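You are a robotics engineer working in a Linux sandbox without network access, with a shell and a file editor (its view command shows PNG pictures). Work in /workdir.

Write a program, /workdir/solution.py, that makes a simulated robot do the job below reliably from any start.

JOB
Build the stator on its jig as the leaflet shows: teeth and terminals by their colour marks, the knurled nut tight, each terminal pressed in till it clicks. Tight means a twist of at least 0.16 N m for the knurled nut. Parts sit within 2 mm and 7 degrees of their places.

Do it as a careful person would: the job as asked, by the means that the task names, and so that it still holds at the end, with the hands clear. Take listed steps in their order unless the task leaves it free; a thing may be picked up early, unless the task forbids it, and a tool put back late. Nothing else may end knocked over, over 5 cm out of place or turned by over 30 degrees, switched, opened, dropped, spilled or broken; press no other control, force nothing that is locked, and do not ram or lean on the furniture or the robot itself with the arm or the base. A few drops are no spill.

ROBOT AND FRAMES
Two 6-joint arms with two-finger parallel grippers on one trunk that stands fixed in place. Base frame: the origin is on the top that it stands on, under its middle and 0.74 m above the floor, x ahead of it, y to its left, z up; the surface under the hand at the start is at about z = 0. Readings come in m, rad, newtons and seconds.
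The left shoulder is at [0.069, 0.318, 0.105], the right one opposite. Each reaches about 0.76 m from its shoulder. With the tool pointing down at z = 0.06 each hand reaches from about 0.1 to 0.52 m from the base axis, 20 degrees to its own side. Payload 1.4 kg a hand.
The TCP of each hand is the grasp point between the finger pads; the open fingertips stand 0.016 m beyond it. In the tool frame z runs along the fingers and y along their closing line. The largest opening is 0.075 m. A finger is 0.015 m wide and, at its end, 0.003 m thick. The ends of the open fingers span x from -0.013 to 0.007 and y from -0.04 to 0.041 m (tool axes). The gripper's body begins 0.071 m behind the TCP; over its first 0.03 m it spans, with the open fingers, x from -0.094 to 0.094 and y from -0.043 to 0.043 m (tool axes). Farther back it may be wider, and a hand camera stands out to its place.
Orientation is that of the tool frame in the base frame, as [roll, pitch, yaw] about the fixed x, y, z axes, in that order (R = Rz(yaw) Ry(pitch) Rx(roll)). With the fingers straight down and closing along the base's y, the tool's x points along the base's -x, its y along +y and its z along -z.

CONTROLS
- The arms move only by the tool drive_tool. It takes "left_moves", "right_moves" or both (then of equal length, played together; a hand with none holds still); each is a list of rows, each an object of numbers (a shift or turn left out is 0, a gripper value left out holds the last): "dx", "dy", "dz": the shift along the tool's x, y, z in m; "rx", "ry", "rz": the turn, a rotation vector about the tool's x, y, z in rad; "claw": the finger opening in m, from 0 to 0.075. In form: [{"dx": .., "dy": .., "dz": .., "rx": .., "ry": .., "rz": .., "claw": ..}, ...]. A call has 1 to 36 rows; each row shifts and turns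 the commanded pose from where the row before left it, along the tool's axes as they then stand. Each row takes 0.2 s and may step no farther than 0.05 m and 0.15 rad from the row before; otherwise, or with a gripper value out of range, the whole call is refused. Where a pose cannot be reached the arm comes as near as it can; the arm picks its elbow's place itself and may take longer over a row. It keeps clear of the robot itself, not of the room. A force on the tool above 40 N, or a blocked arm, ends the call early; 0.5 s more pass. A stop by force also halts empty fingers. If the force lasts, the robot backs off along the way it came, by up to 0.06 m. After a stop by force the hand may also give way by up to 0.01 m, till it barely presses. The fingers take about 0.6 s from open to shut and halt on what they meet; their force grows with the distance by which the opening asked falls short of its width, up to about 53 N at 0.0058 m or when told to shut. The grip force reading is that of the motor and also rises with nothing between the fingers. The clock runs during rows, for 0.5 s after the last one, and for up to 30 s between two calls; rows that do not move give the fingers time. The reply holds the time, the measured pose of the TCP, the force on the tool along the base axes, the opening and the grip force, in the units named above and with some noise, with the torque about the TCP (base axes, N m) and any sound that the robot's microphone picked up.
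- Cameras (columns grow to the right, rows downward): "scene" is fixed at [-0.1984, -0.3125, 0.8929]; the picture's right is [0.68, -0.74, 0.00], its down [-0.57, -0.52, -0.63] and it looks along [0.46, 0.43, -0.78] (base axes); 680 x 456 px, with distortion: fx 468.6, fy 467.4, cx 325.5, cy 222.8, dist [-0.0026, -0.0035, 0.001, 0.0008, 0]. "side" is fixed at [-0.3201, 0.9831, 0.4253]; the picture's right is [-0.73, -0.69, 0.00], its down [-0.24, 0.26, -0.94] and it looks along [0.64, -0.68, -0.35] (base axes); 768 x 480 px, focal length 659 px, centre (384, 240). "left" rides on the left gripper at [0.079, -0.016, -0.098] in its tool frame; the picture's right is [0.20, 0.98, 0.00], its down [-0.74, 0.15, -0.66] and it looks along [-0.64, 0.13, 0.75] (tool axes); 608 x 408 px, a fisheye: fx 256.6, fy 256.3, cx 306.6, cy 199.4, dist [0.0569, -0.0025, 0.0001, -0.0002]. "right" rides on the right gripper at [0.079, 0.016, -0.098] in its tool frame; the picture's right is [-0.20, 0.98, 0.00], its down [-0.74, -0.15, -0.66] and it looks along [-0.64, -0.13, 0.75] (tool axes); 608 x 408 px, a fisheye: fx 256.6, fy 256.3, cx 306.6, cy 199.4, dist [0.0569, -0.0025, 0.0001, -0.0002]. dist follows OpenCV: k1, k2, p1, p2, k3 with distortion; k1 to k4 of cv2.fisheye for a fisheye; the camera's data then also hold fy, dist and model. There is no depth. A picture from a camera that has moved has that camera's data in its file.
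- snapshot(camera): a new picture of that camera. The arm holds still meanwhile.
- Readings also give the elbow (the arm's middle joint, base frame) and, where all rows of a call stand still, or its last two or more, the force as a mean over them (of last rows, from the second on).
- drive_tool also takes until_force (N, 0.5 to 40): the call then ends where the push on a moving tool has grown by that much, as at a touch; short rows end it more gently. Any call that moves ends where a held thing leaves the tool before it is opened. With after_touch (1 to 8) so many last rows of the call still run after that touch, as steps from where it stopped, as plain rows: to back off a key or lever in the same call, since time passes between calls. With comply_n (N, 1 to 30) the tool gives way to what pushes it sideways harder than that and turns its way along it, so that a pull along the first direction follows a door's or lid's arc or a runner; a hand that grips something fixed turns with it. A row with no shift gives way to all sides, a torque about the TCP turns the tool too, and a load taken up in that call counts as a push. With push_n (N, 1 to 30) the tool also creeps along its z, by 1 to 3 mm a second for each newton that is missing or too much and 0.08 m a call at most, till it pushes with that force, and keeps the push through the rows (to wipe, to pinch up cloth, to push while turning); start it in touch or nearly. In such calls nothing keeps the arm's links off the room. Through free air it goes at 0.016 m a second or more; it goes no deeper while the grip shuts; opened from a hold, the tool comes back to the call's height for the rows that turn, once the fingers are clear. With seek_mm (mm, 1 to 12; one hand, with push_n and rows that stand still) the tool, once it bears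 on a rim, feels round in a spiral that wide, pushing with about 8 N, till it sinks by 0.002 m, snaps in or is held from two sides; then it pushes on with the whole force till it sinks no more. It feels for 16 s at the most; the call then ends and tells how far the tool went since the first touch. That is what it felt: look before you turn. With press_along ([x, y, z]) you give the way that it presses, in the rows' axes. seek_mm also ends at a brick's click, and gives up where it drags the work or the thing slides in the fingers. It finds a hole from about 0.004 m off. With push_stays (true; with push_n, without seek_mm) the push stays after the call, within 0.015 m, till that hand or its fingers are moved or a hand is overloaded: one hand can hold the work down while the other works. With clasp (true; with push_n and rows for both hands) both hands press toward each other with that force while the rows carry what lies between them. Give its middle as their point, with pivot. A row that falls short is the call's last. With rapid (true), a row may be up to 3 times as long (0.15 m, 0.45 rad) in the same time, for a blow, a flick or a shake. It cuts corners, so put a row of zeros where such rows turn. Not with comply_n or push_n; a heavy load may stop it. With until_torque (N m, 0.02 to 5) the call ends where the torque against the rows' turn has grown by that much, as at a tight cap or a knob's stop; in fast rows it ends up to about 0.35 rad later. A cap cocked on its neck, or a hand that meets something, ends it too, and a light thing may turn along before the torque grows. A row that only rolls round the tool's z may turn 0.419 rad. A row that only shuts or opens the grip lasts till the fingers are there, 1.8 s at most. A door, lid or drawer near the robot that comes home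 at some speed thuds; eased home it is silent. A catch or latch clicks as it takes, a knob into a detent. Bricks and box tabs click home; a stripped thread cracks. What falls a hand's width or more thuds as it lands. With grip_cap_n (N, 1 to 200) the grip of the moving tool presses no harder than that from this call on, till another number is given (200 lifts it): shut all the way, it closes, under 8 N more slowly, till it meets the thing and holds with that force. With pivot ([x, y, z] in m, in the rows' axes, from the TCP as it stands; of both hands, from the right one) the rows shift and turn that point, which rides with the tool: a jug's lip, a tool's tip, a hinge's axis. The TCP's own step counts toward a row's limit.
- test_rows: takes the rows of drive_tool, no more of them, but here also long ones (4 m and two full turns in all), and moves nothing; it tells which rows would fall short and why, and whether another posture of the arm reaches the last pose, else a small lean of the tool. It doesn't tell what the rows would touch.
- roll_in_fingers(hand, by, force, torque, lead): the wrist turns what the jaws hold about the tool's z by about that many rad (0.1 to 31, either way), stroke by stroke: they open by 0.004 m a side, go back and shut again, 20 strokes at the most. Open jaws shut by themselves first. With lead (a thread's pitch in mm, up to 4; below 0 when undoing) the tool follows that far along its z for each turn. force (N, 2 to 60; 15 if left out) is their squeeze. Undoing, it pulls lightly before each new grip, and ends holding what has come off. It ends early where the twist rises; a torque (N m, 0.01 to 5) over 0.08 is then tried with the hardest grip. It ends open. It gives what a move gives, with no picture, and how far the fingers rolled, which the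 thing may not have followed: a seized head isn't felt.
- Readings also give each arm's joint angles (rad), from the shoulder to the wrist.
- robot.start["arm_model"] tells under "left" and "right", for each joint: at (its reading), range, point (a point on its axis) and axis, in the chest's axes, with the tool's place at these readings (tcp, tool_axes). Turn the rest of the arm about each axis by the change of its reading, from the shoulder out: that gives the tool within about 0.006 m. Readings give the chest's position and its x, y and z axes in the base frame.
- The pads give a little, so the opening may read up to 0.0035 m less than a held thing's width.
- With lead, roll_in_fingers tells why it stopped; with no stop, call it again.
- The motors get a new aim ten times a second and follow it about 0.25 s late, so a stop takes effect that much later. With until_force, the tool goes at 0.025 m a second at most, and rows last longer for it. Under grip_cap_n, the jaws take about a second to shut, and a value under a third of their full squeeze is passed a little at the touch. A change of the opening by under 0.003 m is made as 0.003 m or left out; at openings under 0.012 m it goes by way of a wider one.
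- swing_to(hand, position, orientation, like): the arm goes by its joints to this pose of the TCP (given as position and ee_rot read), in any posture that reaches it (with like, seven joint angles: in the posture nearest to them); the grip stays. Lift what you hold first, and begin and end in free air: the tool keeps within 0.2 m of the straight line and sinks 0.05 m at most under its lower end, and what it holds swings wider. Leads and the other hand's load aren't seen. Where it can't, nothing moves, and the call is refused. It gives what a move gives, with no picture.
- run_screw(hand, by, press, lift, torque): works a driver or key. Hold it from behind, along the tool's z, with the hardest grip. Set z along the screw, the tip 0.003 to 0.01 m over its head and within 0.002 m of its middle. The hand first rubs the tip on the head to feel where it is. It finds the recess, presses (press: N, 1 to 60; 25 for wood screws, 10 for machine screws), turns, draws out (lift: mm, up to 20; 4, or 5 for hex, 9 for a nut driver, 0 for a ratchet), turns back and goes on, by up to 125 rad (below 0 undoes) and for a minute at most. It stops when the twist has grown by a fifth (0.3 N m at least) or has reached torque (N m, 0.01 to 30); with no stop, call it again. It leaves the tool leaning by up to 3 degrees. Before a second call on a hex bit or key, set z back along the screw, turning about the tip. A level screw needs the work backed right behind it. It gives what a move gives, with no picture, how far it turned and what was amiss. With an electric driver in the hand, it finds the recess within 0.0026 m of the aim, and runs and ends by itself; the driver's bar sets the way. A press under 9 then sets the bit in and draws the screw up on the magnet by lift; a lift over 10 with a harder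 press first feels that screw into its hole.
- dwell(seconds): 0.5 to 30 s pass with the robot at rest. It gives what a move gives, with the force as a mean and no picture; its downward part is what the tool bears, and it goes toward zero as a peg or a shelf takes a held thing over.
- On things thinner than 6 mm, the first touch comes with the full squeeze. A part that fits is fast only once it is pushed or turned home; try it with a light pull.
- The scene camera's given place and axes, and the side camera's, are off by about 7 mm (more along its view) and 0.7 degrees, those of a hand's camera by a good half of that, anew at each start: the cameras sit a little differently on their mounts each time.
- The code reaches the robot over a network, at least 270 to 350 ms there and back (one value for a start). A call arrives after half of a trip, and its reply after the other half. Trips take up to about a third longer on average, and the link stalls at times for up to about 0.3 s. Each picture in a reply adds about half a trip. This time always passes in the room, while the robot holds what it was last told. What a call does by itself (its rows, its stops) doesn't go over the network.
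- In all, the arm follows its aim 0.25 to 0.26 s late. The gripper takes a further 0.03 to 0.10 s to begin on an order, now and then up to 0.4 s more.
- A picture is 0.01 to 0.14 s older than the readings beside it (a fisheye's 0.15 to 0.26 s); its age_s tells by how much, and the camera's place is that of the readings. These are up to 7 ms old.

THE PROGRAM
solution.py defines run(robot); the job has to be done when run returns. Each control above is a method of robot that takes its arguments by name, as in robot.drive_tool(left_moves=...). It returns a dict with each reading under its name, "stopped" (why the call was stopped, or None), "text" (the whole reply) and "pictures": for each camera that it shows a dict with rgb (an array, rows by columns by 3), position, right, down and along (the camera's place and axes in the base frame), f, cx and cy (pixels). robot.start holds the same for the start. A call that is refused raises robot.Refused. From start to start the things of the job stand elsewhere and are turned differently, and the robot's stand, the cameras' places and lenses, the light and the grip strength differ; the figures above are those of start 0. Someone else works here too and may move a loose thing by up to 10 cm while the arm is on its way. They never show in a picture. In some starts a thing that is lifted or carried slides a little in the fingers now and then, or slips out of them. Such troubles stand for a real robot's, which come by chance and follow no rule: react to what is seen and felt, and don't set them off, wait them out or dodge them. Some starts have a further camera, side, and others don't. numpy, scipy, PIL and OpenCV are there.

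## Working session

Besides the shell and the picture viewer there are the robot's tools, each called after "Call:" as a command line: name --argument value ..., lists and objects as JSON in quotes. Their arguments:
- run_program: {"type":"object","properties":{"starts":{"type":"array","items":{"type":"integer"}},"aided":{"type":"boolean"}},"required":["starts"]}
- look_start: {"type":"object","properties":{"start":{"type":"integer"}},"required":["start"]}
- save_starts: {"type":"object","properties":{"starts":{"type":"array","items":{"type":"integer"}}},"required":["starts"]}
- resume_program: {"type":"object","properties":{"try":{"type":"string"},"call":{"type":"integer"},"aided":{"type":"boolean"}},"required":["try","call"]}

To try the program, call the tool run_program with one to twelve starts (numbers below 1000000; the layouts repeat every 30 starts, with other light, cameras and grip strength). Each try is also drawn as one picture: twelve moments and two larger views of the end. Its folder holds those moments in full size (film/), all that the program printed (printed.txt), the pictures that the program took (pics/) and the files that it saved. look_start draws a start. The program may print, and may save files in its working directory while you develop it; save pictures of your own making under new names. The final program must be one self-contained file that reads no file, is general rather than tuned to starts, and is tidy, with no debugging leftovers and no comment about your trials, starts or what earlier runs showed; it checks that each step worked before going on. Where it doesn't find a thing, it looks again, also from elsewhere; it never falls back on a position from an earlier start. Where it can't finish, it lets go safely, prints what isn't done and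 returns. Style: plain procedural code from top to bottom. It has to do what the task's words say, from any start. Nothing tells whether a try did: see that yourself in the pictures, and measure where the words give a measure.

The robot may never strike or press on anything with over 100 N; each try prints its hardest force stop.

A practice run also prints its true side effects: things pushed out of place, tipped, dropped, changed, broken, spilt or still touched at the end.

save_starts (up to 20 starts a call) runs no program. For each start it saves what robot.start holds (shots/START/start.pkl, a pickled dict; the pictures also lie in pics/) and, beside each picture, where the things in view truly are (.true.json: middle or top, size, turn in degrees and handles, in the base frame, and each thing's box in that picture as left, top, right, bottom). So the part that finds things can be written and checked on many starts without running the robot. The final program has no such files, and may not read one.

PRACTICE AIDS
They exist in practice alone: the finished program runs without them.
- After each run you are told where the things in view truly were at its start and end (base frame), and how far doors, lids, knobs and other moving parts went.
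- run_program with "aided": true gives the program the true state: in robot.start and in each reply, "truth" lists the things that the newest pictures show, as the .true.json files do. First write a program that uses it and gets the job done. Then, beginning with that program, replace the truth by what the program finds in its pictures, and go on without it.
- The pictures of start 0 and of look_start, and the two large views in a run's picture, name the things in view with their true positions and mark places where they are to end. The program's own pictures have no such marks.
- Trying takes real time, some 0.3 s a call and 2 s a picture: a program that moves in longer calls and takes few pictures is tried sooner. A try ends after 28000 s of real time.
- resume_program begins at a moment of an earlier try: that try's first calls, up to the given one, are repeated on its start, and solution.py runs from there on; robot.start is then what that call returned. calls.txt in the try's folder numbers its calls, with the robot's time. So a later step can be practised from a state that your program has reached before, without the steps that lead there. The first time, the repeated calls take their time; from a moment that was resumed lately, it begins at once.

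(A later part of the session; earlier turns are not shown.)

```bash
cd /workdir && cat src/c_vision.py src/d_calibration.py
```

```text
# ---------------------------------------------------------------- pictures

LENS = {}
ERROR = {hand: np.zeros(17) for hand in SIDE}    # joint offsets, camera mount, shift and lean of the arm's foot
WHITE = {hand: np.ones(3, np.float32) for hand in SIDE}


def project(X):
    r = np.hypot(X[..., 0], X[..., 1]) + 1e-12
    angle = np.arctan2(r, X[..., 2])
    k, a2 = LENS['dist'], angle * angle
    scale = angle * (1 + a2 * (k[0] + a2 * (k[1] + a2 * (k[2] + a2 * k[3])))) / r
    return np.stack([LENS['f'] * X[..., 0] * scale + LENS['cx'], LENS['fy'] * X[..., 1] * scale + LENS['cy']], -1)


def unproject(uv):
    x, y = (uv[..., 0] - LENS['cx']) / LENS['f'], (uv[..., 1] - LENS['cy']) / LENS['fy']
    k, bent = LENS['dist'], np.hypot(x, y) + 1e-12
    angle = bent
    for _ in range(8):
        a2 = angle * angle
        angle = bent / (1 + a2 * (k[0] + a2 * (k[1] + a2 * (k[2] + a2 * k[3]))))
    return np.stack([x / bent * np.sin(angle), y / bent * np.sin(angle), np.cos(angle)], -1)


def mount(hand, error=None):
    """The hand camera in the tool frame."""
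    s = SIDE[hand]
    T = shift(0.0787, -0.0162 * s, -0.0979)
    axes = np.array([[0.2027 * s, 0.9792, 0], [-0.739, 0.153 * s, -0.656], [-0.6425, 0.133 * s, 0.7545]])
    T[:3, :3] = Rotation.from_matrix(axes.T).as_matrix()
    return T @ twist((ERROR[hand] if error is None else error)[6:12])


def foot_error(hand, error):
    return foot(hand) @ twist([*error[12:17], 0]) @ inv(foot(hand))


def tool_pose(hand, q, error=None):
    """Where the tool truly is at these joint readings."""
    error = ERROR[hand] if error is None else error
    return foot_error(hand, error) @ forward(hand, q + error[:6])


def joints_for(hand, T):
    """The joint readings at which the tool truly has this pose."""
    return inverse(hand, inv(foot_error(hand, ERROR[hand])) @ T) - ERROR[hand][:6]


def pixels(view, points):
    return project(apply(inv(view['camera']), points))


def sample(image, uv, how=cv2.INTER_LINEAR):
    flat = np.resize(uv.reshape(-1, 2).astype(np.float32), (uv.size // 2048 + 1, 1024, 2))
    values = cv2.remap(image, flat, None, how, borderMode=cv2.BORDER_CONSTANT)
    return values.reshape(-1, *image.shape[2:])[:uv.size // 2].reshape(uv.shape[:-1] + image.shape[2:])


# ---------------------------------------------------------------- fitting a shape to the edges in pictures

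def edge_channels():
    """For each pair of materials, the colour direction in which their border shows; zero where only brightness tells."""
    chroma = TINT - TINT.mean(1, keepdims=True)
    W = chroma[:, None] - chroma[None]
    off_copper = unit(np.cross([1, 1, 1], TINT[COPPER]))
    for a in (RED, YELLOW):
        for b in (COPPER, BRASS):
            W[a, b] = off_copper * np.sign(off_copper @ W[a, b])
            W[b, a] = -W[a, b]
    W[YELLOW, BRASS], W[BRASS, YELLOW] = TINT[YELLOW] - TINT[BRASS], TINT[BRASS] - TINT[YELLOW]
    W[DARK, METAL], W[DARK, BACKGROUND], W[METAL, DARK] = -1, -1, 1
    return unit(W)


CHANNEL = edge_channels()
PIXEL_STEP = 0.25


def outline(model, eye):
    """The visible borders of a shape: points, outward directions, lengths and the materials on both sides."""
    points, along, left, right = model['edges'].transpose(1, 0, 2)
    rays = points - eye
    rim = ((rays * left).sum(1) < 0) != ((rays * right).sum(1) < 0)
    points, along, rays = points[rim], along[rim], rays[rim]
    out = np.cross(along, unit(rays))
    length = norm(out, axis=1)
    out = unit(out) * np.sign((out * (left + right)[rim]).sum(1))[:, None]
    nudge = out * norm(rays, axis=1)[:, None]
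    inside, outside = first_hit(model, eye, rays - 0.0002 * nudge)[0], first_hit(model, eye, rays + 0.0016 * nudge)[0]
    inner, outer = model['material'][inside], model['material'][outside]
    keep = (inside == model['owner'][rim]) & (inner != outer)
    return points[keep], out[keep], length[keep], inner[keep], outer[keep]


def edge_profiles(model, pose, view, spread, pivot, others, slip=0.0):
    """Edge strength across each visible border, and how the border moves with a change of pose about the pivot."""
    to_camera = inv(view['camera']) @ pose
    points, out, length, inner, outer = outline(model, inv(to_camera)[:3, 3])
    X = apply(to_camera, points)
    uv = project(X)
    seen = sample(view['open'], uv) > 0.99
    for other, place in others:
        T = inv(place) @ view['camera']
        seen[seen] = first_hit(other, T[:3, 3], (X[seen] + 0.5 * MM * out[seen] @ to_camera[:3, :3].T) @ T[:3, :3].T)[1] > 0.995
    if seen.sum() < 8:
        return None
    X, uv, out, length = X[seen], uv[seen], out[seen] @ to_camera[:3, :3].T, length[seen]
    across = unit(project(X + 1e-4 * out) - uv)
    pull = np.stack([((project(X + 1e-5 * e) - uv) * across).sum(1) / 1e-5 for e in np.eye(3)], 1)
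    frame = inv(view['camera']) @ pivot
    pull, arm = pull @ frame[:3, :3], (X - frame[:3, 3]) @ frame[:3, :3]
    J = np.c_[pull, np.cross(arm, pull)]
    reach = np.ceil(np.clip(2.5 * norm(J * spread, axis=1).max(), 3, 40))
    offsets = np.arange(-reach - 1, reach + 1.01, PIXEL_STEP)
    colour = sample(view['image'], (uv + slip)[:, None] + offsets[:, None] * across[:, None], cv2.INTER_CUBIC)
    change, channel = colour[:, :-8] - colour[:, 8:], CHANNEL[inner[seen], outer[seen]]
    strength = np.where(channel.any(1)[:, None], np.maximum(np.einsum('nsk,nk->ns', change, channel), 0), np.abs(change.mean(2)))
    weight = np.minimum(length * LENS['f'] / norm(X, axis=1), 4.0)
    return dict(J=J, strength=strength, offsets=offsets[4:-4], weight=weight, uv=uv, across=across)


def edge_score(p, moves, blur, most):
    """The edge strength under the borders, for each of several moves of them (in pixels, across each border)."""
    every = slice(None, None, 1 + len(p['J']) // most)
    soft = cv2.GaussianBlur(np.tanh(p['strength'][every] / 25).astype(np.float32), (25, 1), blur / PIXEL_STEP)
    index = np.clip((moves[0] @ moves[1][every].T - p['offsets'][0]) / PIXEL_STEP + 0.5, 0, soft.shape[1] - 1)
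    return soft[np.arange(len(soft)), index.astype(int)] @ p['weight'][every] * every.step


def coarse_step(profiles, spread, room):
    """The change of pose that lays the borders on the strongest edges, by a narrowing random search."""
    rng = np.random.default_rng(0)
    best, size = np.zeros((1, 6)), 1.2
    for blur in (1.5, 1.0, 0.6, 0.4):
        tries = np.r_[best, best[rng.integers(len(best), size=500)] + size * rng.standard_normal((500, 6))]
        score = -0.004 * ((tries + room) ** 2).sum(1) * sum(p['weight'].sum() for p in profiles)
        score += sum(edge_score(p, (tries * spread, p['J']), blur, 500 // len(profiles)) for p in profiles)
        best, size = tries[np.argsort(-score)[:12]], size * 0.4
    return best[0] * spread


def best_slip(p):
    """The small shift in the picture that makes up for that camera's own error."""
    tries = grid(*[np.arange(-2.5, 2.6, 0.5)] * 2)
    return tries[(edge_score(p, (tries, p['across']), 0.6, 200) - 0.004 * p['weight'].sum() * (tries ** 2).sum(1)).argmax()]


def nearest_edges(p, width):
    """For each border point, the offset of the best edge near it and the trust in that edge."""
    strength, rows = p['strength'], np.arange(len(p['J']))
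    peak = (strength[:, 1:-1] >= strength[:, :-2]) & (strength[:, 1:-1] > strength[:, 2:])
    i = (strength[:, 1:-1] * peak * np.exp(-0.5 * (p['offsets'][1:-1] / width) ** 2)).argmax(1) + 1
    a, b, c = strength[rows, i - 1], strength[rows, i], strength[rows, i + 1]
    offset = p['offsets'][i] + PIXEL_STEP * np.clip(0.5 * (a - c) / np.minimum(a - 2 * b + c, -1e-6), -1, 1)
    return offset, np.clip((b * peak[rows, i - 1] - 4) / 16, 0, 1) / (1 + (offset / (0.6 * width)) ** 2)


def fit(model, pose, views, spread, pivot=None, others=(), search=2):
    """Fit a pose to the pictures. spread: how unsure it is along and about the pivot's axes.
    Gives the pose and the share of its borders that lie on an edge."""
    pivot = shift(*apply(pose, model['skin']).mean(0)) if pivot is None else pivot
    spread, total, slips = np.array(spread, float) + 1e-7, np.zeros(6), np.zeros((len(views), 2))
    stiffness = 1e9 if len(views) == 1 else 2.0
    for stage in ['search'] * search + ['slip'] * (len(views) > 1) + [1.2, 0.8]:
        place = pivot @ twist(total) @ inv(pivot) @ pose
        unsure = spread * (0.4 if total.any() else 1.0) * (stage == 'search')
        profiles = [edge_profiles(model, place, v, unsure, pivot @ shift(*total[:3]), others, slip) for v, slip in zip(views, slips)]
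        profiles, seen = [p for p in profiles if p], [i for i, p in enumerate(profiles) if p]
        if not profiles:
            return pose, 0.0
        if stage == 'search':
            total = total + coarse_step(profiles, unsure, total / spread)
        elif stage == 'slip':
            slips[seen] = [best_slip(p) for p in profiles]
        else:
            found = [nearest_edges(p, stage) for p in profiles]
            firm, now = np.r_[1 / spread ** 2, np.full(2 * len(seen), stiffness)], np.r_[total, slips[seen].ravel()]
            A = np.c_[np.concatenate([p['J'] for p in profiles]), block_diag(*[p['across'] for p in profiles])]
            offset, trust, weight = np.concatenate([(*f, p['weight']) for f, p in zip(found, profiles)], axis=1)
            step = np.zeros(len(now))
            for _ in range(3):
                w = trust * weight / (1 + ((offset - A @ step) / stage) ** 2)
                step = np.linalg.solve(A.T @ (A * w[:, None]) + np.diag(firm), A.T @ (w * offset) - firm * now)
            total, slips[seen] = (now + step)[:6], (now + step)[6:].reshape(-1, 2)
    return pivot @ twist(total) @ inv(pivot) @ pose, trust @ weight / weight.sum()


# ---------------------------------------------------------------- the jig, and the arms' errors measured on it

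JIG_TOP = 0.024
POCKET_ANGLES = np.radians(15 + 30 * np.arange(12))
MARK_COLOURS = np.array([YELLOW, BLUE, BLUE, RED, RED, YELLOW] * 2)
MARKS = 0.065 * np.c_[np.cos(POCKET_ANGLES), np.sin(POCKET_ANGLES), np.zeros(12)] + [0, 0, JIG_TOP + 0.4 * MM]
TIP = [(6.7, 0, 15.7), (6.7, 2.8, 15.7), (-4.1, 0, 15.7), (-4.1, 2.8, 15.7), (-31.4, 0, -14), (-31.4, 2.8, -14), (7, 0, -14), (7, 7.8, -14)]
ROOT = [(8, 0, -14), (8, 8, -14), (-32, 0, -14), (-32, 4, -14), (8, 0, -62), (8, 24, -48), (8, 24, -62), (-75, 0, -55), (-75, 20, -55)]


def fingers(opening, parts=(TIP, ROOT)):
    return [(np.array(part) * [1, s, 1] + [0, s * opening / MM / 2, 0], DARK) for part in parts for s in (1, -1)]


def open_pixels(hand, opening):
    """1 where the camera looks past its own gripper."""
    mask = np.zeros((408, 608), np.uint8)
    cv2.circle(mask, (round(LENS['cx']), round(LENS['cy'])), 296, 1, -1)
    mask[:2], mask[:, :2], mask[:, -2:], mask[292:] = 0, 0, 0, 0
    for corners, _ in fingers(opening):
        points = np.concatenate([corners + (np.roll(corners, k, 0) - corners) * share for k in range(1, 5) for share in (0, 0.5)])
        cv2.fillConvexPoly(mask, cv2.convexHull(project(apply(inv(mount(hand)), points * MM)).round().astype(np.int32)), 0)
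    return cv2.erode(mask, np.ones((5, 5), np.uint8)).astype(np.float32)


def develop(view):
    """Bring a picture up to date with the calibration: true camera pose, colour balance, mask."""
    view['tool'] = tool_pose(view['hand'], view['joints'])
    view['camera'] = view['tool'] @ mount(view['hand'])
    view['image'] = view['rgb'].astype(np.float32) * WHITE[view['hand']]
    view['open'] = open_pixels(view['hand'], view['opening'])
    view['free'] = view['open']
    view.pop('likeness', None)
    return view


def make_view(hand, picture, joints, opening):
    LENS.update({key: float(picture[key]) for key in ('f', 'fy', 'cx', 'cy')}, dist=[float(k) for k in picture['dist']])
    return develop(dict(hand=hand, rgb=picture['rgb'], joints=joints, opening=opening))


def on_plane(view, uv, z):
    eye, rays = view['camera'][:3, 3], unproject(uv) @ view['camera'][:3, :3].T
    return eye + rays * ((z - eye[2]) / np.minimum(rays[..., 2], -1e-3))[..., None]


def colour_spots(image):
    """Small round spots of red, yellow or blue: colour, column, row."""
    r, g, b = np.moveaxis(image, -1, 0) / (image.max(-1) + 15)
    spots = []
    for colour, level in enumerate((r - np.maximum(g, b) - abs(g - b), np.minimum(r, g) - b - abs(r - g) / 2, (b - r) / 2)):
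        _, labels, stats, _ = cv2.connectedComponentsWithStats((level > 0.14).astype(np.uint8))
        for label, (x, y, w, h, area) in enumerate(stats):
            if 6 < area < 700 and area > 0.5 * w * h and 1 < x < 606 - w and 1 < y < 406 - h:
                rows, columns = np.mgrid[y - 2:y + h + 2, x - 2:x + w + 2]
                patch = level[rows, columns]
                weight = np.clip(1.6 * patch / np.percentile(patch[labels[rows, columns] == label], 80) - 0.3, 0, 1)
                spots.append((colour, np.average(columns, weights=weight), np.average(rows, weights=weight)))
    return np.array(spots).reshape(-1, 3)


def find_marks(view):
    """The jig's ring of colour marks in a picture: the jig's pose to the camera, which marks show, and where."""
    spots = colour_spots(view['image'])
    points = on_plane(view, spots[:, 1:], JIG_TOP)
    pairs = (spots[:, :1] == MARK_COLOURS) & (norm(points - view['camera'][:3, 3], axis=1) < 0.7)[:, None]
    if pairs.sum() < 8:
        return None
    guesses = []
    for heading in np.radians([0, -15, 15, -30, 30]):
        middles = (points[:, None] - apply(rz(heading), MARKS))[pairs]
        votes = np.exp(-((middles[:, None] - middles) ** 2).sum(-1) / 0.009 ** 2).sum(1)
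        guesses += [(v - abs(heading), shift(*m) @ rz(heading)) for v, m in zip(votes, middles)]
    for _, guess in sorted(guesses, key=lambda g: -g[0])[:12:3]:
        jig = inv(view['camera']) @ guess
        scale = LENS['f'] / norm(jig[:3, 3])
        for tolerance in (0.013 * scale, 0.007 * scale, 2.0, 0.7):
            gaps = norm(project(apply(jig, MARKS))[:, None] - spots[:, 1:], axis=2) + 1e3 * (MARK_COLOURS[:, None] != spots[:, 0])
            shown, uv = gaps.min(1) < tolerance, spots[gaps.argmin(1), 1:]
            if shown.sum() < (5 if tolerance > 2 else 8):
                break
            step = least_squares(lambda x: np.r_[(project(apply(jig @ twist(x), MARKS)) - uv)[shown].ravel(), x[3:] * tolerance],
                                 np.zeros(6), loss='soft_l1', f_scale=0.1 * tolerance)
            jig = jig @ twist(step.x)
        else:
            if (view['camera'] @ jig)[2, 2] > 0.98 and np.std(step.fun) < 0.16:
                return dict(jig=jig, shown=shown, uv=uv)
    return None


def measure_fingertips(hand, views):
    """Where the tool frame lies to the camera, from the outline of the open fingers."""
    camera = mount(hand, np.zeros(17))
    rows, columns = np.mgrid[:408, :608]
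    tips = (unproject(np.dstack([columns, rows])) @ camera[:3, :3].T @ [0.090, 0, 0.072] > 0).astype(np.float32)
    backlit = np.sort([v['image'] for v in views], axis=0)[-2]
    view = dict(camera=camera, image=backlit, open=tips)
    pose, support = fit(shape(fingers(views[0]['opening'], [TIP])), np.eye(4), [view], [0.003, 0.003, 0.006, 0.005, 0.005, 0.008], camera)
    return inv(camera) @ pose, support


def calibrate(views, tools):
    """Find both arms' errors and the jig's pose from the pictures of its marks."""
    seen = {hand: [v for v in views if v['hand'] == hand and v.get('marks')] for hand in SIDE}
    firmness = np.r_[[10, 15, 20, 6, 8, 8], [60] * 3, [50] * 3, [60] * 3, [30, 20]]
    pads = np.array([[0, 0.0375, 0.01], [0, -0.0375, 0.01]])

    def misfit(x):
        jig, parts = shift(x[0], x[1]) @ rz(x[2]), []
        for hand, error in zip(SIDE, x[3:].reshape(2, -1)):
            parts += [error * firmness, 3000 * (apply(inv(mount(hand, error)), pads) - apply(tools[hand], pads))]
            if seen[hand]:
                cameras = tool_pose(hand, np.array([v['joints'] for v in seen[hand]]), error) @ mount(hand, error)
                gaps = project(apply(inv(cameras) @ jig, MARKS)) - [v['marks']['uv'] for v in seen[hand]]
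                parts.append(gaps[np.array([v['marks']['shown'] for v in seen[hand]])])
        return np.concatenate([p.ravel() for p in parts])

    guesses = np.array([v['camera'] @ v['marks']['jig'] for hand in SIDE for v in seen[hand]])
    first = np.r_[np.median(guesses[:, :2, 3], axis=0), np.median(np.arctan2(guesses[:, 1, 0], guesses[:, 0, 0])), np.zeros(34)]
    result = least_squares(misfit, first, loss='soft_l1', max_nfev=25)
    ERROR.update(zip(SIDE, result.x[3:].reshape(2, -1)))
    return shift(*result.x[:2]) @ rz(result.x[2]), float(np.sqrt(np.mean(result.fun ** 2)))


def balance_colours(views, jig):
    """Scale each camera's colours so that the table comes out a neutral grey."""
    table = apply(jig, grid(np.linspace(-0.15, 0.18, 20), np.linspace(-0.5, 0.5, 50), [0.0]))
    for hand in SIDE:
        shades = []
        for view in views:
            if view['hand'] == hand:
                uv = pixels(view, table)
                shades.append(sample(view['rgb'], uv)[sample(view['open'], uv) > 0.99])
        WHITE[hand] = (140 / np.median(np.concatenate(shades), axis=0)).astype(np.float32)
```

```bash
cd /workdir && cat src/e_finding.py
```

```text
# ---------------------------------------------------------------- finding the things

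def lying(roll, height, pitch=0.0, anchor=0.03):
    """A long part on its side, turned by roll about its length, with the point at anchor along it over the origin."""
    return shift(z=height) @ ry(np.pi / 2 - pitch) @ rz(roll) @ shift(z=-anchor)


UPRIGHT = np.eye(4)[None]
TOOTH_SIDES = [(0.0, 0.0127), (np.pi, 0.0087), (1.84, 0.0094), (-1.84, 0.0094)]
FALLEN_TOOTH = np.array([lying(roll, height + abs(np.sin(pitch)) * (anchor if pitch > 0 else 0.06 - anchor), pitch, anchor)
                         for roll, height in TOOTH_SIDES for pitch in (0, 0.3, -0.3) for anchor in (0.005, 0.055)])
FALLEN_TERMINAL = lying(0, 0.006, anchor=0.019)
FALLEN_NUT = lying(0, 0.0146, anchor=0.012)
NUT_RESTS = np.r_[UPRIGHT, [shift(z=0.0204) @ rx(np.pi)], rz(around(12)) @ FALLEN_NUT]
HOLSTERED_TERMINAL = shift(z=-0.008)    # standing in a hole of the holder

# how each kind may rest, its turns to try, what gives it away (a spot of its paint or round rims: height, radius), and the least proof
FLAT_SIGNS = [
    dict(kind='tray', rests=UPRIGHT, turns=around(36)[:18], spot=(0.012, 0.06), paint=DARK, unsure=0.008, guesses=4, proof=(0.5, 0.2), sure=1.0),
    dict(kind='holder', rests=UPRIGHT, turns=around(36)[:18], spot=(0.015, 0.035), paint=PAPER, unsure=0.012, guesses=3, proof=(0.5, 0.2), sure=0.85)]
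PART_SIGNS = [
    dict(kind='board', rests=UPRIGHT, turns=around(36), spot=(0.002, 0.065), paint=GREEN, unsure=0.006, proof=(0.5, 0.1)),
    dict(kind='sleeve', rests=UPRIGHT, turns=around(72)[:36], rims=[(0.03, 0.0527), (0.03, 0.059), (0, 0.059)], proof=(0.5, 0.1)),
    dict(kind='tooth', rests=UPRIGHT, turns=around(24), spot=(0.057, 0.007), guesses=5, proof=(0.55, 0.18)),
    dict(kind='nut', rests=NUT_RESTS, turns=np.zeros(1), spot=(0.018, 0.012), paint=BRASS, guesses=4, proof=(0.6, 0.2)),
    dict(kind='tooth', rests=FALLEN_TOOTH, turns=around(36), spot=(0.012, 0.007), guesses=8, proof=(0.55, 0.22)),
    dict(kind='terminal', rests=HOLSTERED_TERMINAL[None], turns=np.zeros(1), spot=(0.026, 0.007), on=0.015, proof=(0.6, 0.22), sure=0.85),
    dict(kind='terminal', rests=FALLEN_TERMINAL[None], turns=around(24), spot=(0.006, 0.007), proof=(0.6, 0.22), sure=0.85),
    dict(kind='tooth', rests=FALLEN_TOOTH, turns=around(36), spot=(0.03, 0.007), guesses=8, proof=(0.55, 0.22)),
    dict(kind='terminal', rests=FALLEN_TERMINAL[None], turns=around(24), spot=(0.023, 0.007), proof=(0.6, 0.22), sure=0.85),
    dict(kind='mandrel', rests=UPRIGHT, turns=np.zeros(1), rims=[(0.051, 0.029), (0, 0.029)], proof=(0.2, 0.15))]
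TELLING = np.array([3, 3, 3, 1.5, 1.5, 1, 0.5, 1, 0.1, 1], np.float32)
FLAT = ('tray', 'holder')
CELL = 0.002
SURE = 0.62
TABLE = (0.34, 0.59)    # how far the table is searched, ahead of and beside the jig


def likeness(view):
    """For each material, how much each pixel looks like it (0 to 255)."""
    if 'likeness' not in view:
        image = cv2.GaussianBlur(view['image'], (0, 0), 0.7)
        chroma, level = (image @ np.array([1, np.exp(2j * np.pi / 3), np.exp(-2j * np.pi / 3)], np.complex64)), image.max(2)
        vivid = np.clip((np.abs(chroma) / (level + 20) - 0.1) / 0.18, 0, 1)
        layers = [vivid * np.exp(-(np.angle(chroma * np.exp(-1j * np.radians(hue), dtype=np.complex64)) / np.radians(width)) ** 4)
                  for hue, width in ((0, 13), (47, 12), (220, 35), (20, 17), (36, 11), (140, 40))]
        layers += [(1 - vivid) * np.clip((level - edge) / span, 0, 1) for edge, span in ((135, -45), (100, -30), (60, 30), (170, 25))]
        view['likeness'] = (255 * np.array(layers)).astype(np.uint8)
    return view['likeness']


def agreement(model, poses, views, mask='open'):
    """For each pose, how well the colours in the pictures match the model's, and how many pixels of it show."""
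    matched, shown = np.zeros((2, len(poses)))
    for view in views:
        T = (inv(view['camera']) @ poses).astype(np.float32)
        toward = -np.einsum('nji,nj->ni', T[:, :3, :3], apply(T, model['middle'][None])[:, 0])
        column, row = np.moveaxis(np.clip(project(apply(T, model['dots'].astype(np.float32))) + 0.5, 0, (607, 407)).astype(int), -1, 0)
        weight = model['shows'][(toward @ SIGHT_LINES.T).argmax(1)] * TELLING[model['paint']] * view[mask][row, column]
        weight *= LENS['f'] ** 2 / (toward ** 2).sum(1, keepdims=True)
        matched += (weight * likeness(view)[model['paint'], row, column]).sum(1) / 255
        shown += weight.sum(1)
    return matched / (shown + 20), shown


def from_above(views, cells, z, layer):
    """The mean over the pictures of some layer, laid on a level plane; near pictures count most."""
    total, weights = 0, 2.0
    for view in views:
        points = np.dstack([cells, np.full(cells.shape[:2], z)]).astype(np.float32)
        if (z, cells.shape) not in view['planes']:
            view['planes'][z, cells.shape] = project(apply(inv(view['camera']).astype(np.float32), points)).astype(np.float32)
        uv = view['planes'][z, cells.shape]
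        distance = ((points - view['camera'][:3, 3].astype(np.float32)) ** 2).sum(2)
        weight = cv2.erode(cv2.remap(view['free'], uv, None, cv2.INTER_NEAREST), None) * (distance < 0.3) / distance
        total, weights = total + weight * layer(view, uv), weights + weight
    return total / weights


def slopes(view, uv):
    """Edges as complex numbers that turn twice as fast as they do, so that light-to-dark counts like dark-to-light."""
    grey = cv2.remap(view['image'][..., 1].copy(), uv, None, cv2.INTER_LINEAR)
    slope = cv2.Sobel(grey, -1, 0, 1) + 1j * cv2.Sobel(grey, -1, 1, 0)
    return slope ** 2 / (np.abs(slope) ** 2 + 30 ** 2)


def hints(sign, colour, views, cells):
    """Places where a thing of this kind may be, the likeliest first."""
    if 'rims' in sign:
        offsets = np.tensordot([1, 1j], np.mgrid[-32:33, -32:33], 1) * CELL
        cue = 0
        for z, radius in sign['rims']:
            rim = np.exp(-((np.abs(offsets) - radius) / (1.3 * CELL)) ** 2)
            rim, edges = rim * np.exp(2j * np.angle(offsets)) / rim.sum(), from_above(views, cells, z, slopes)
            cue = cue + cv2.filter2D(edges.real, -1, rim.real) + cv2.filter2D(edges.imag, -1, rim.imag)
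    else:
        (z, radius), cells = sign['spot'], cells[::2, ::2]
        paint = sign.get('paint', colour)
        cue = from_above(views, cells, z, lambda view, uv: cv2.remap(likeness(view)[paint], uv, None, cv2.INTER_LINEAR) / np.float32(255))
        cue, wide = cv2.GaussianBlur(cue, (0, 0), radius / CELL / 4), int(2.2 * radius / CELL + 3)
        cue = cue - cv2.dilate(cv2.erode(cue, np.ones((wide, wide))), np.ones((wide + 8, wide + 8)))
    peaks = (cue >= cv2.dilate(cue, np.ones((5, 5)))) & (cue > 0.04)
    return cells[peaks][np.argsort(-cue[peaks])]


def best_views(views, point, count, mask='open'):
    """The nearest pictures that show a point."""
    patch = point + grid([-0.012, 0.012], [-0.012, 0.012], [0.0])
    showing = [v for v in views if sample(v[mask], pixels(v, patch)).sum() > 2.5 and norm(v['camera'][:3, 3] - point) < 0.6]
    return sorted(showing, key=lambda v: norm(v['camera'][:3, 3] - point))[:count]


def middle(thing):
    return apply(thing['pose'], thing['model']['middle'])


def gain(model, poses, views):
    """How many pixels each pose explains, less those that speak against it. For a large thing the share alone counts."""
    share, shown = agreement(model, poses, views, 'free')
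    small = norm(model['hull'] - model['middle'], axis=1).max() < 0.04
    return (share - 0.3) * (shown if small else shown > 0)


def polish(model, pose, views, spread):
    """Improve a pose's gain by a narrowing random search."""
    rng, pivot = np.random.default_rng(0), shift(*apply(pose, model['middle']))
    best = np.zeros((1, 6))
    for size in (1.0, 0.7, 0.35):
        tries = np.r_[best, best[rng.integers(len(best), size=100)] + size * rng.standard_normal((100, 6)) * spread]
        poses = pivot @ twist(tries.T) @ inv(pivot) @ pose
        gains = gain(model, poses, views)
        best = tries[np.argsort(-gains)[:5]]
    return poses[gains.argmax()]


def neighbours(thing, reach=0.14):
    return [(t['model'], t['pose']) for t in THINGS if t is not thing and t['pose'] is not None and norm(middle(t) - middle(thing)) < reach]


def is_upright(pose):
    return pose[2, 2] > 0.95


def heights(thing):
    return apply(thing['pose'], thing['model']['hull'])[:, 2]


def rests_at(model, rests, point, base):
    """These resting poses on a surface at height base, each with the thing's middle over the point."""
    return shift(*(point - apply(rests, model['middle'][None])[:, 0])[:, :2].T, base) @ rests


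def rivals(thing, views, thorough):
    """Other poses in which a thing looks much the same: turned round, end for end, or on another of its sides."""
    model, pose, kind = thing['model'], thing['pose'], thing['kind']
    about = pose @ shift(*model['middle'] * [1, 1, 1.1 if kind == 'terminal' else 1])
    if is_upright(pose) and kind != 'nut':
        turned = about @ rz(around(36)) @ inv(about) @ pose
        shares = agreement(model, turned, views)[0]
        scores = shares * (shares > shares[0] - 0.05) * np.r_[9, np.ones(35)]
        return unlike(turned, scores, 2 if kind in ('tooth', 'board') else 1, model)[1:]
    if thing['sure']:
        return []
    if kind == 'terminal' or not thorough:
        return [about @ rx(np.pi) @ inv(about) @ pose]
    if kind == 'nut':
        return [rest for rest in rests_at(model, NUT_RESTS, middle(thing), heights(thing).min()) if rest[:3, 2] @ pose[:3, 2] < 0.9]
    centre, heading, pitch = apply(pose, np.array([0, 0, 0.03])), np.arctan2(pose[1, 2], pose[0, 2]), np.arcsin(pose[2, 2])
    places = [(way, shift(*centre[:2]) @ rz(heading + (way < 0) * np.pi)) for way in (1, -1)]
    flat = [place @ lying(roll, ground(centre[:2]) + height) for _, place in places for roll, height in TOOTH_SIDES]
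    return flat + [place @ lying(roll, centre[2], way * pitch) for way, place in places for roll, _ in TOOTH_SIDES if abs(pitch) > 0.08]


def settle(thing, views, unsure=0.003, thorough=False):
    """Fit a resting thing, and its rivals, to the pictures. Gives the share of its borders and of its colours that match."""
    model, others = thing['model'], neighbours(thing)
    lean = 0.004 if is_upright(thing['pose']) else 0.06 if thing['kind'] == 'tooth' else 0.01
    spread = [unsure, unsure, 0.7 * unsure if thorough or lean > 0.05 else 0.0008, lean, lean, 0.1]
    fits = [fit(model, thing['pose'], views, spread, others=others)]
    fits += [fit(model, pose, views, spread, others=others) for pose in rivals(dict(thing, pose=fits[0][0]), views, thorough)]
    shares = agreement(model, np.array([pose for pose, _ in fits]), views, 'free')[0]
    if thorough and len(fits) > 1: dbg('rivals', np.round([f[1] for f in fits], 2), shares.round(2))
    (thing['pose'], support), share = max(zip(fits, shares), key=lambda f: f[0][1] + 0.4 * f[1])
    return support, share


def blot(views, model, pose):
    """Mark the pixels that a known thing covers."""
    for view in views:
        if np.linalg.solve(view['camera'], pose[:, 3])[2] > 0:
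            for corners in model['corners']:
                hull = cv2.convexHull(pixels(view, apply(pose, corners)).round().astype(np.int32))
                cv2.fillConvexPoly(view['free'], hull, 0)
                cv2.polylines(view['free'], [hull], True, 0, 2)


def find_things(views, centre, half):
    """Search a patch of the table, in these pictures, for every thing whose place isn't known."""
    axes = [np.arange(c - h, c + h, CELL) for c, h in zip(centre, half)]
    cells = grid(*axes).reshape(len(axes[0]), -1, 2)
    for view in views:
        view.update(free=view['open'].copy(), planes={})
    blot(views, MARK_SPOTS, JIG['pose'])
    for thing in THINGS:
        if thing['pose'] is not None and thing['kind'] not in FLAT:
            blot(views, thing['model'], thing['pose'])
    for signs in (FLAT_SIGNS, PART_SIGNS):
        doubtful = []
        for sign in signs:
            for colour in (None, RED, YELLOW, BLUE):
                if missing(sign['kind'], colour):
                    doubtful += follow_hints(sign, colour, hints(sign, colour, views, cells), views)
        for finding in sorted(doubtful, key=lambda finding: -finding['merit']):
            accept(finding, views)
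    for view in views:
        view['planes'] = {}


def unlike(poses, scores, count, model):
    """The best few poses that differ clearly from one another."""
    chosen, corners = [], apply(poses, model['hull'] - model['middle'])
    while len(chosen) < count and scores.max(initial=0) > 0:
        chosen.append(poses[scores.argmax()])
        scores = scores * (norm(corners - corners[scores.argmax()], axis=2).mean(1) > 0.009)
    return chosen


def has_room(thing):
    points = apply(thing['pose'], thing['model']['outer'])
    others = [other for other in surroundings() if (thing['kind'], other.get('kind')) != ('terminal', 'holder')]
    return min(gap_to(others, points[None])[0], points[:, 2].min()) > -0.004


def best_pose_at(sign, thing, place, views):
    """The thing in its likeliest pose at a hinted place, with that pose's merit: 0 if the pictures don't bear it out."""
    model, near = thing['model'], best_views(views, place, 5, 'free')
    lean = 0.1 if sign['rests'] is FALLEN_TOOTH else 0.0
    spread = np.array([sign.get('unsure', 0.003)] * 2 + [lean / 50, lean, lean, 0.15])
    base = 0.0 if sign['kind'] in FLAT else sign.get('on') or ground(place[:2])
    turns = compose(rz(sign['turns']), sign['rests'])
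    poses = shift(*place[:2], base) @ turns
    if not lean:
        first = polish(model, poses[gain(model, poses, near[:4]).argmax()], near[:4], spread)
        poses = np.r_[poses, rests_at(model, turns, apply(first, model['middle']), base)]
    guesses = np.array([polish(model, pose, near[:4], spread)
                        for pose in unlike(poses, gain(model, poses, near[:4]), sign.get('guesses', 1), model)]).reshape(-1, 4, 4)
    gains = gain(model, guesses, near) * (agreement(model, guesses, near, 'free')[0] > 0.9 * sign['proof'][0])
    best = dict(thing, merit=0.0)
    for pose in unlike(guesses, gains * (gains > 0.55 * gains.max(initial=0)), 4, model):
        guess = dict(thing, pose=pose)
        support, share = settle(guess, near, sign.get('unsure', 0.003))
        TRACE.append((thing['name'], middle(guess), share, support, has_room(guess), len(near), np.degrees(np.arctan2(*guess['pose'][[1, 0], 0]))))
        if share > sign['proof'][0] and support > sign['proof'][1] and has_room(guess) and support + 0.4 * share > best['merit']:
            best = dict(guess, merit=support + 0.4 * share)
    return best


def ground(xy):
    """The height of the table, or of the flat thing on it, at a point."""
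    flats = [JIG] + [t for t in THINGS if t['kind'] in FLAT and t['pose'] is not None]
    return max(0.0, *(1 - first_hit(t['model'], apply(inv(t['pose']), np.r_[xy, 1.0]), -t['pose'][2:3, :3])[1][0] for t in flats))


def missing(kind, colour):
    return [t for t in THINGS if t['pose'] is None and (t['kind'], t['colour']) == (kind, colour)]


def accept(finding, views):
    """Give a missing thing the pose that was found, if there is still room for it."""
    for thing in missing(finding['kind'], finding['colour'])[:1]:
        if finding['merit'] and has_room(finding):
            thing['pose'], thing['merit'] = finding['pose'], finding['merit']
            blot(views if thing['kind'] not in FLAT else [], thing['model'], thing['pose'])


def follow_hints(sign, colour, places, views):
    """Look for the missing things of one kind at these places. Sure findings are accepted at once, doubtful ones given back."""
    height, doubtful = (sign.get('rims') or [sign.get('spot')])[0][0], []
    places = [np.r_[xy, max(height, ground(xy) + 0.005)] for xy in places[:40]]
    for place in [p for p in places if gap_to(FIXTURES, p[None, None])[0] > 0][:3 * len(missing(sign['kind'], colour)) + 5]:
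        for thing in missing(sign['kind'], colour)[:1]:
            doubtful.append(best_pose_at(sign, thing, place, views))
            if doubtful[-1]['merit'] > sign.get('sure', SURE):
                accept(doubtful.pop(), views)
    return doubtful


def find_leaflet(views, jig):
    """The leaflet stands behind the jig and leans back: its pose, from its white lower edge."""
    xs, ys = np.arange(0.38, 0.66, 0.003), jig[1, 3] + np.arange(-0.4, 0.4, 0.003)
    cells = grid(xs, ys).reshape(len(xs), -1, 2)
    for view in views:
        view.update(free=view['open'], planes={})
    white = from_above(views, cells, 0.004, lambda view, uv: cv2.remap(likeness(view)[PAPER], uv, None, cv2.INTER_LINEAR) / 255)
    tries = grid(np.arange(0.42, 0.6, 0.003), jig[1, 3] + np.arange(-0.15, 0.15, 0.006), np.radians(np.arange(-16, 17, 2)))
    poses = shift(tries[:, 0], tries[:, 1]) @ rz(tries[:, 2])
    sheet = grid([0.004, 0.01], np.linspace(-0.205, 0.205, 30), [0.0])
    beside = np.r_[sheet * [-1, 1, 1], np.tile(grid([0.004, 0.01], [-0.225, -0.218, 0.218, 0.225], [0.0]), (2, 1))]
    inside, outside = (sample(white, ((apply(poses, p)[..., :2] - cells[0, 0]) / 0.003)[..., ::-1]).sum(1) for p in (sheet, beside))
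    return poses[(inside - outside).argmax()] if (inside - outside).max() > 15 else None


def list_things():
    def add(kind, colour, model, count=1):
        name = kind if colour is None else f'{COLOUR_NAMES[colour]} {kind}'
        THINGS.extend(dict(name=name, kind=kind, colour=colour, model=model, pose=None, near=None, merit=0.0, shunned=[],
                           sure=False, fitted=False, tight=False, trued=False, turned=0.0) for _ in range(count))

    for colour in (RED, YELLOW, BLUE):
        add('tooth', colour, tooth(colour), 4)
        add('terminal', colour, terminal(colour))
    for kind, model in (('sleeve', sleeve()), ('mandrel', mandrel()), ('board', board()), ('nut', nut())):
        add(kind, None, model)
    add('tray', None, part([(box(-54.5, 54.5, 68.6, 0, 12), DARK)], 3 * MM), 2)
    add('holder', None, part([(box(-20, 20, 55, 0, 15), PAPER)], 2 * MM))


SPOTS = [(rod(4.5, 24, 24.4, x / MM, y / MM, 16), colour) for (x, y, _), colour in zip(MARKS, MARK_COLOURS)]
MARK_SPOTS = shape(SPOTS)
JIG = dict(model=shape([(box(-84, 84, 84, 0, 10), STEEL), (rod(72, 10, 24, sides=48), METAL)], 3 * MM), pose=None)
LEAFLET = dict(model=shape([([(x, y, z) for x, z in ((0, 0), (95, 305), (200, 0)) for y in (-216, 216)], PAPER)], 10 * MM), pose=None)
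TRACE = []
```

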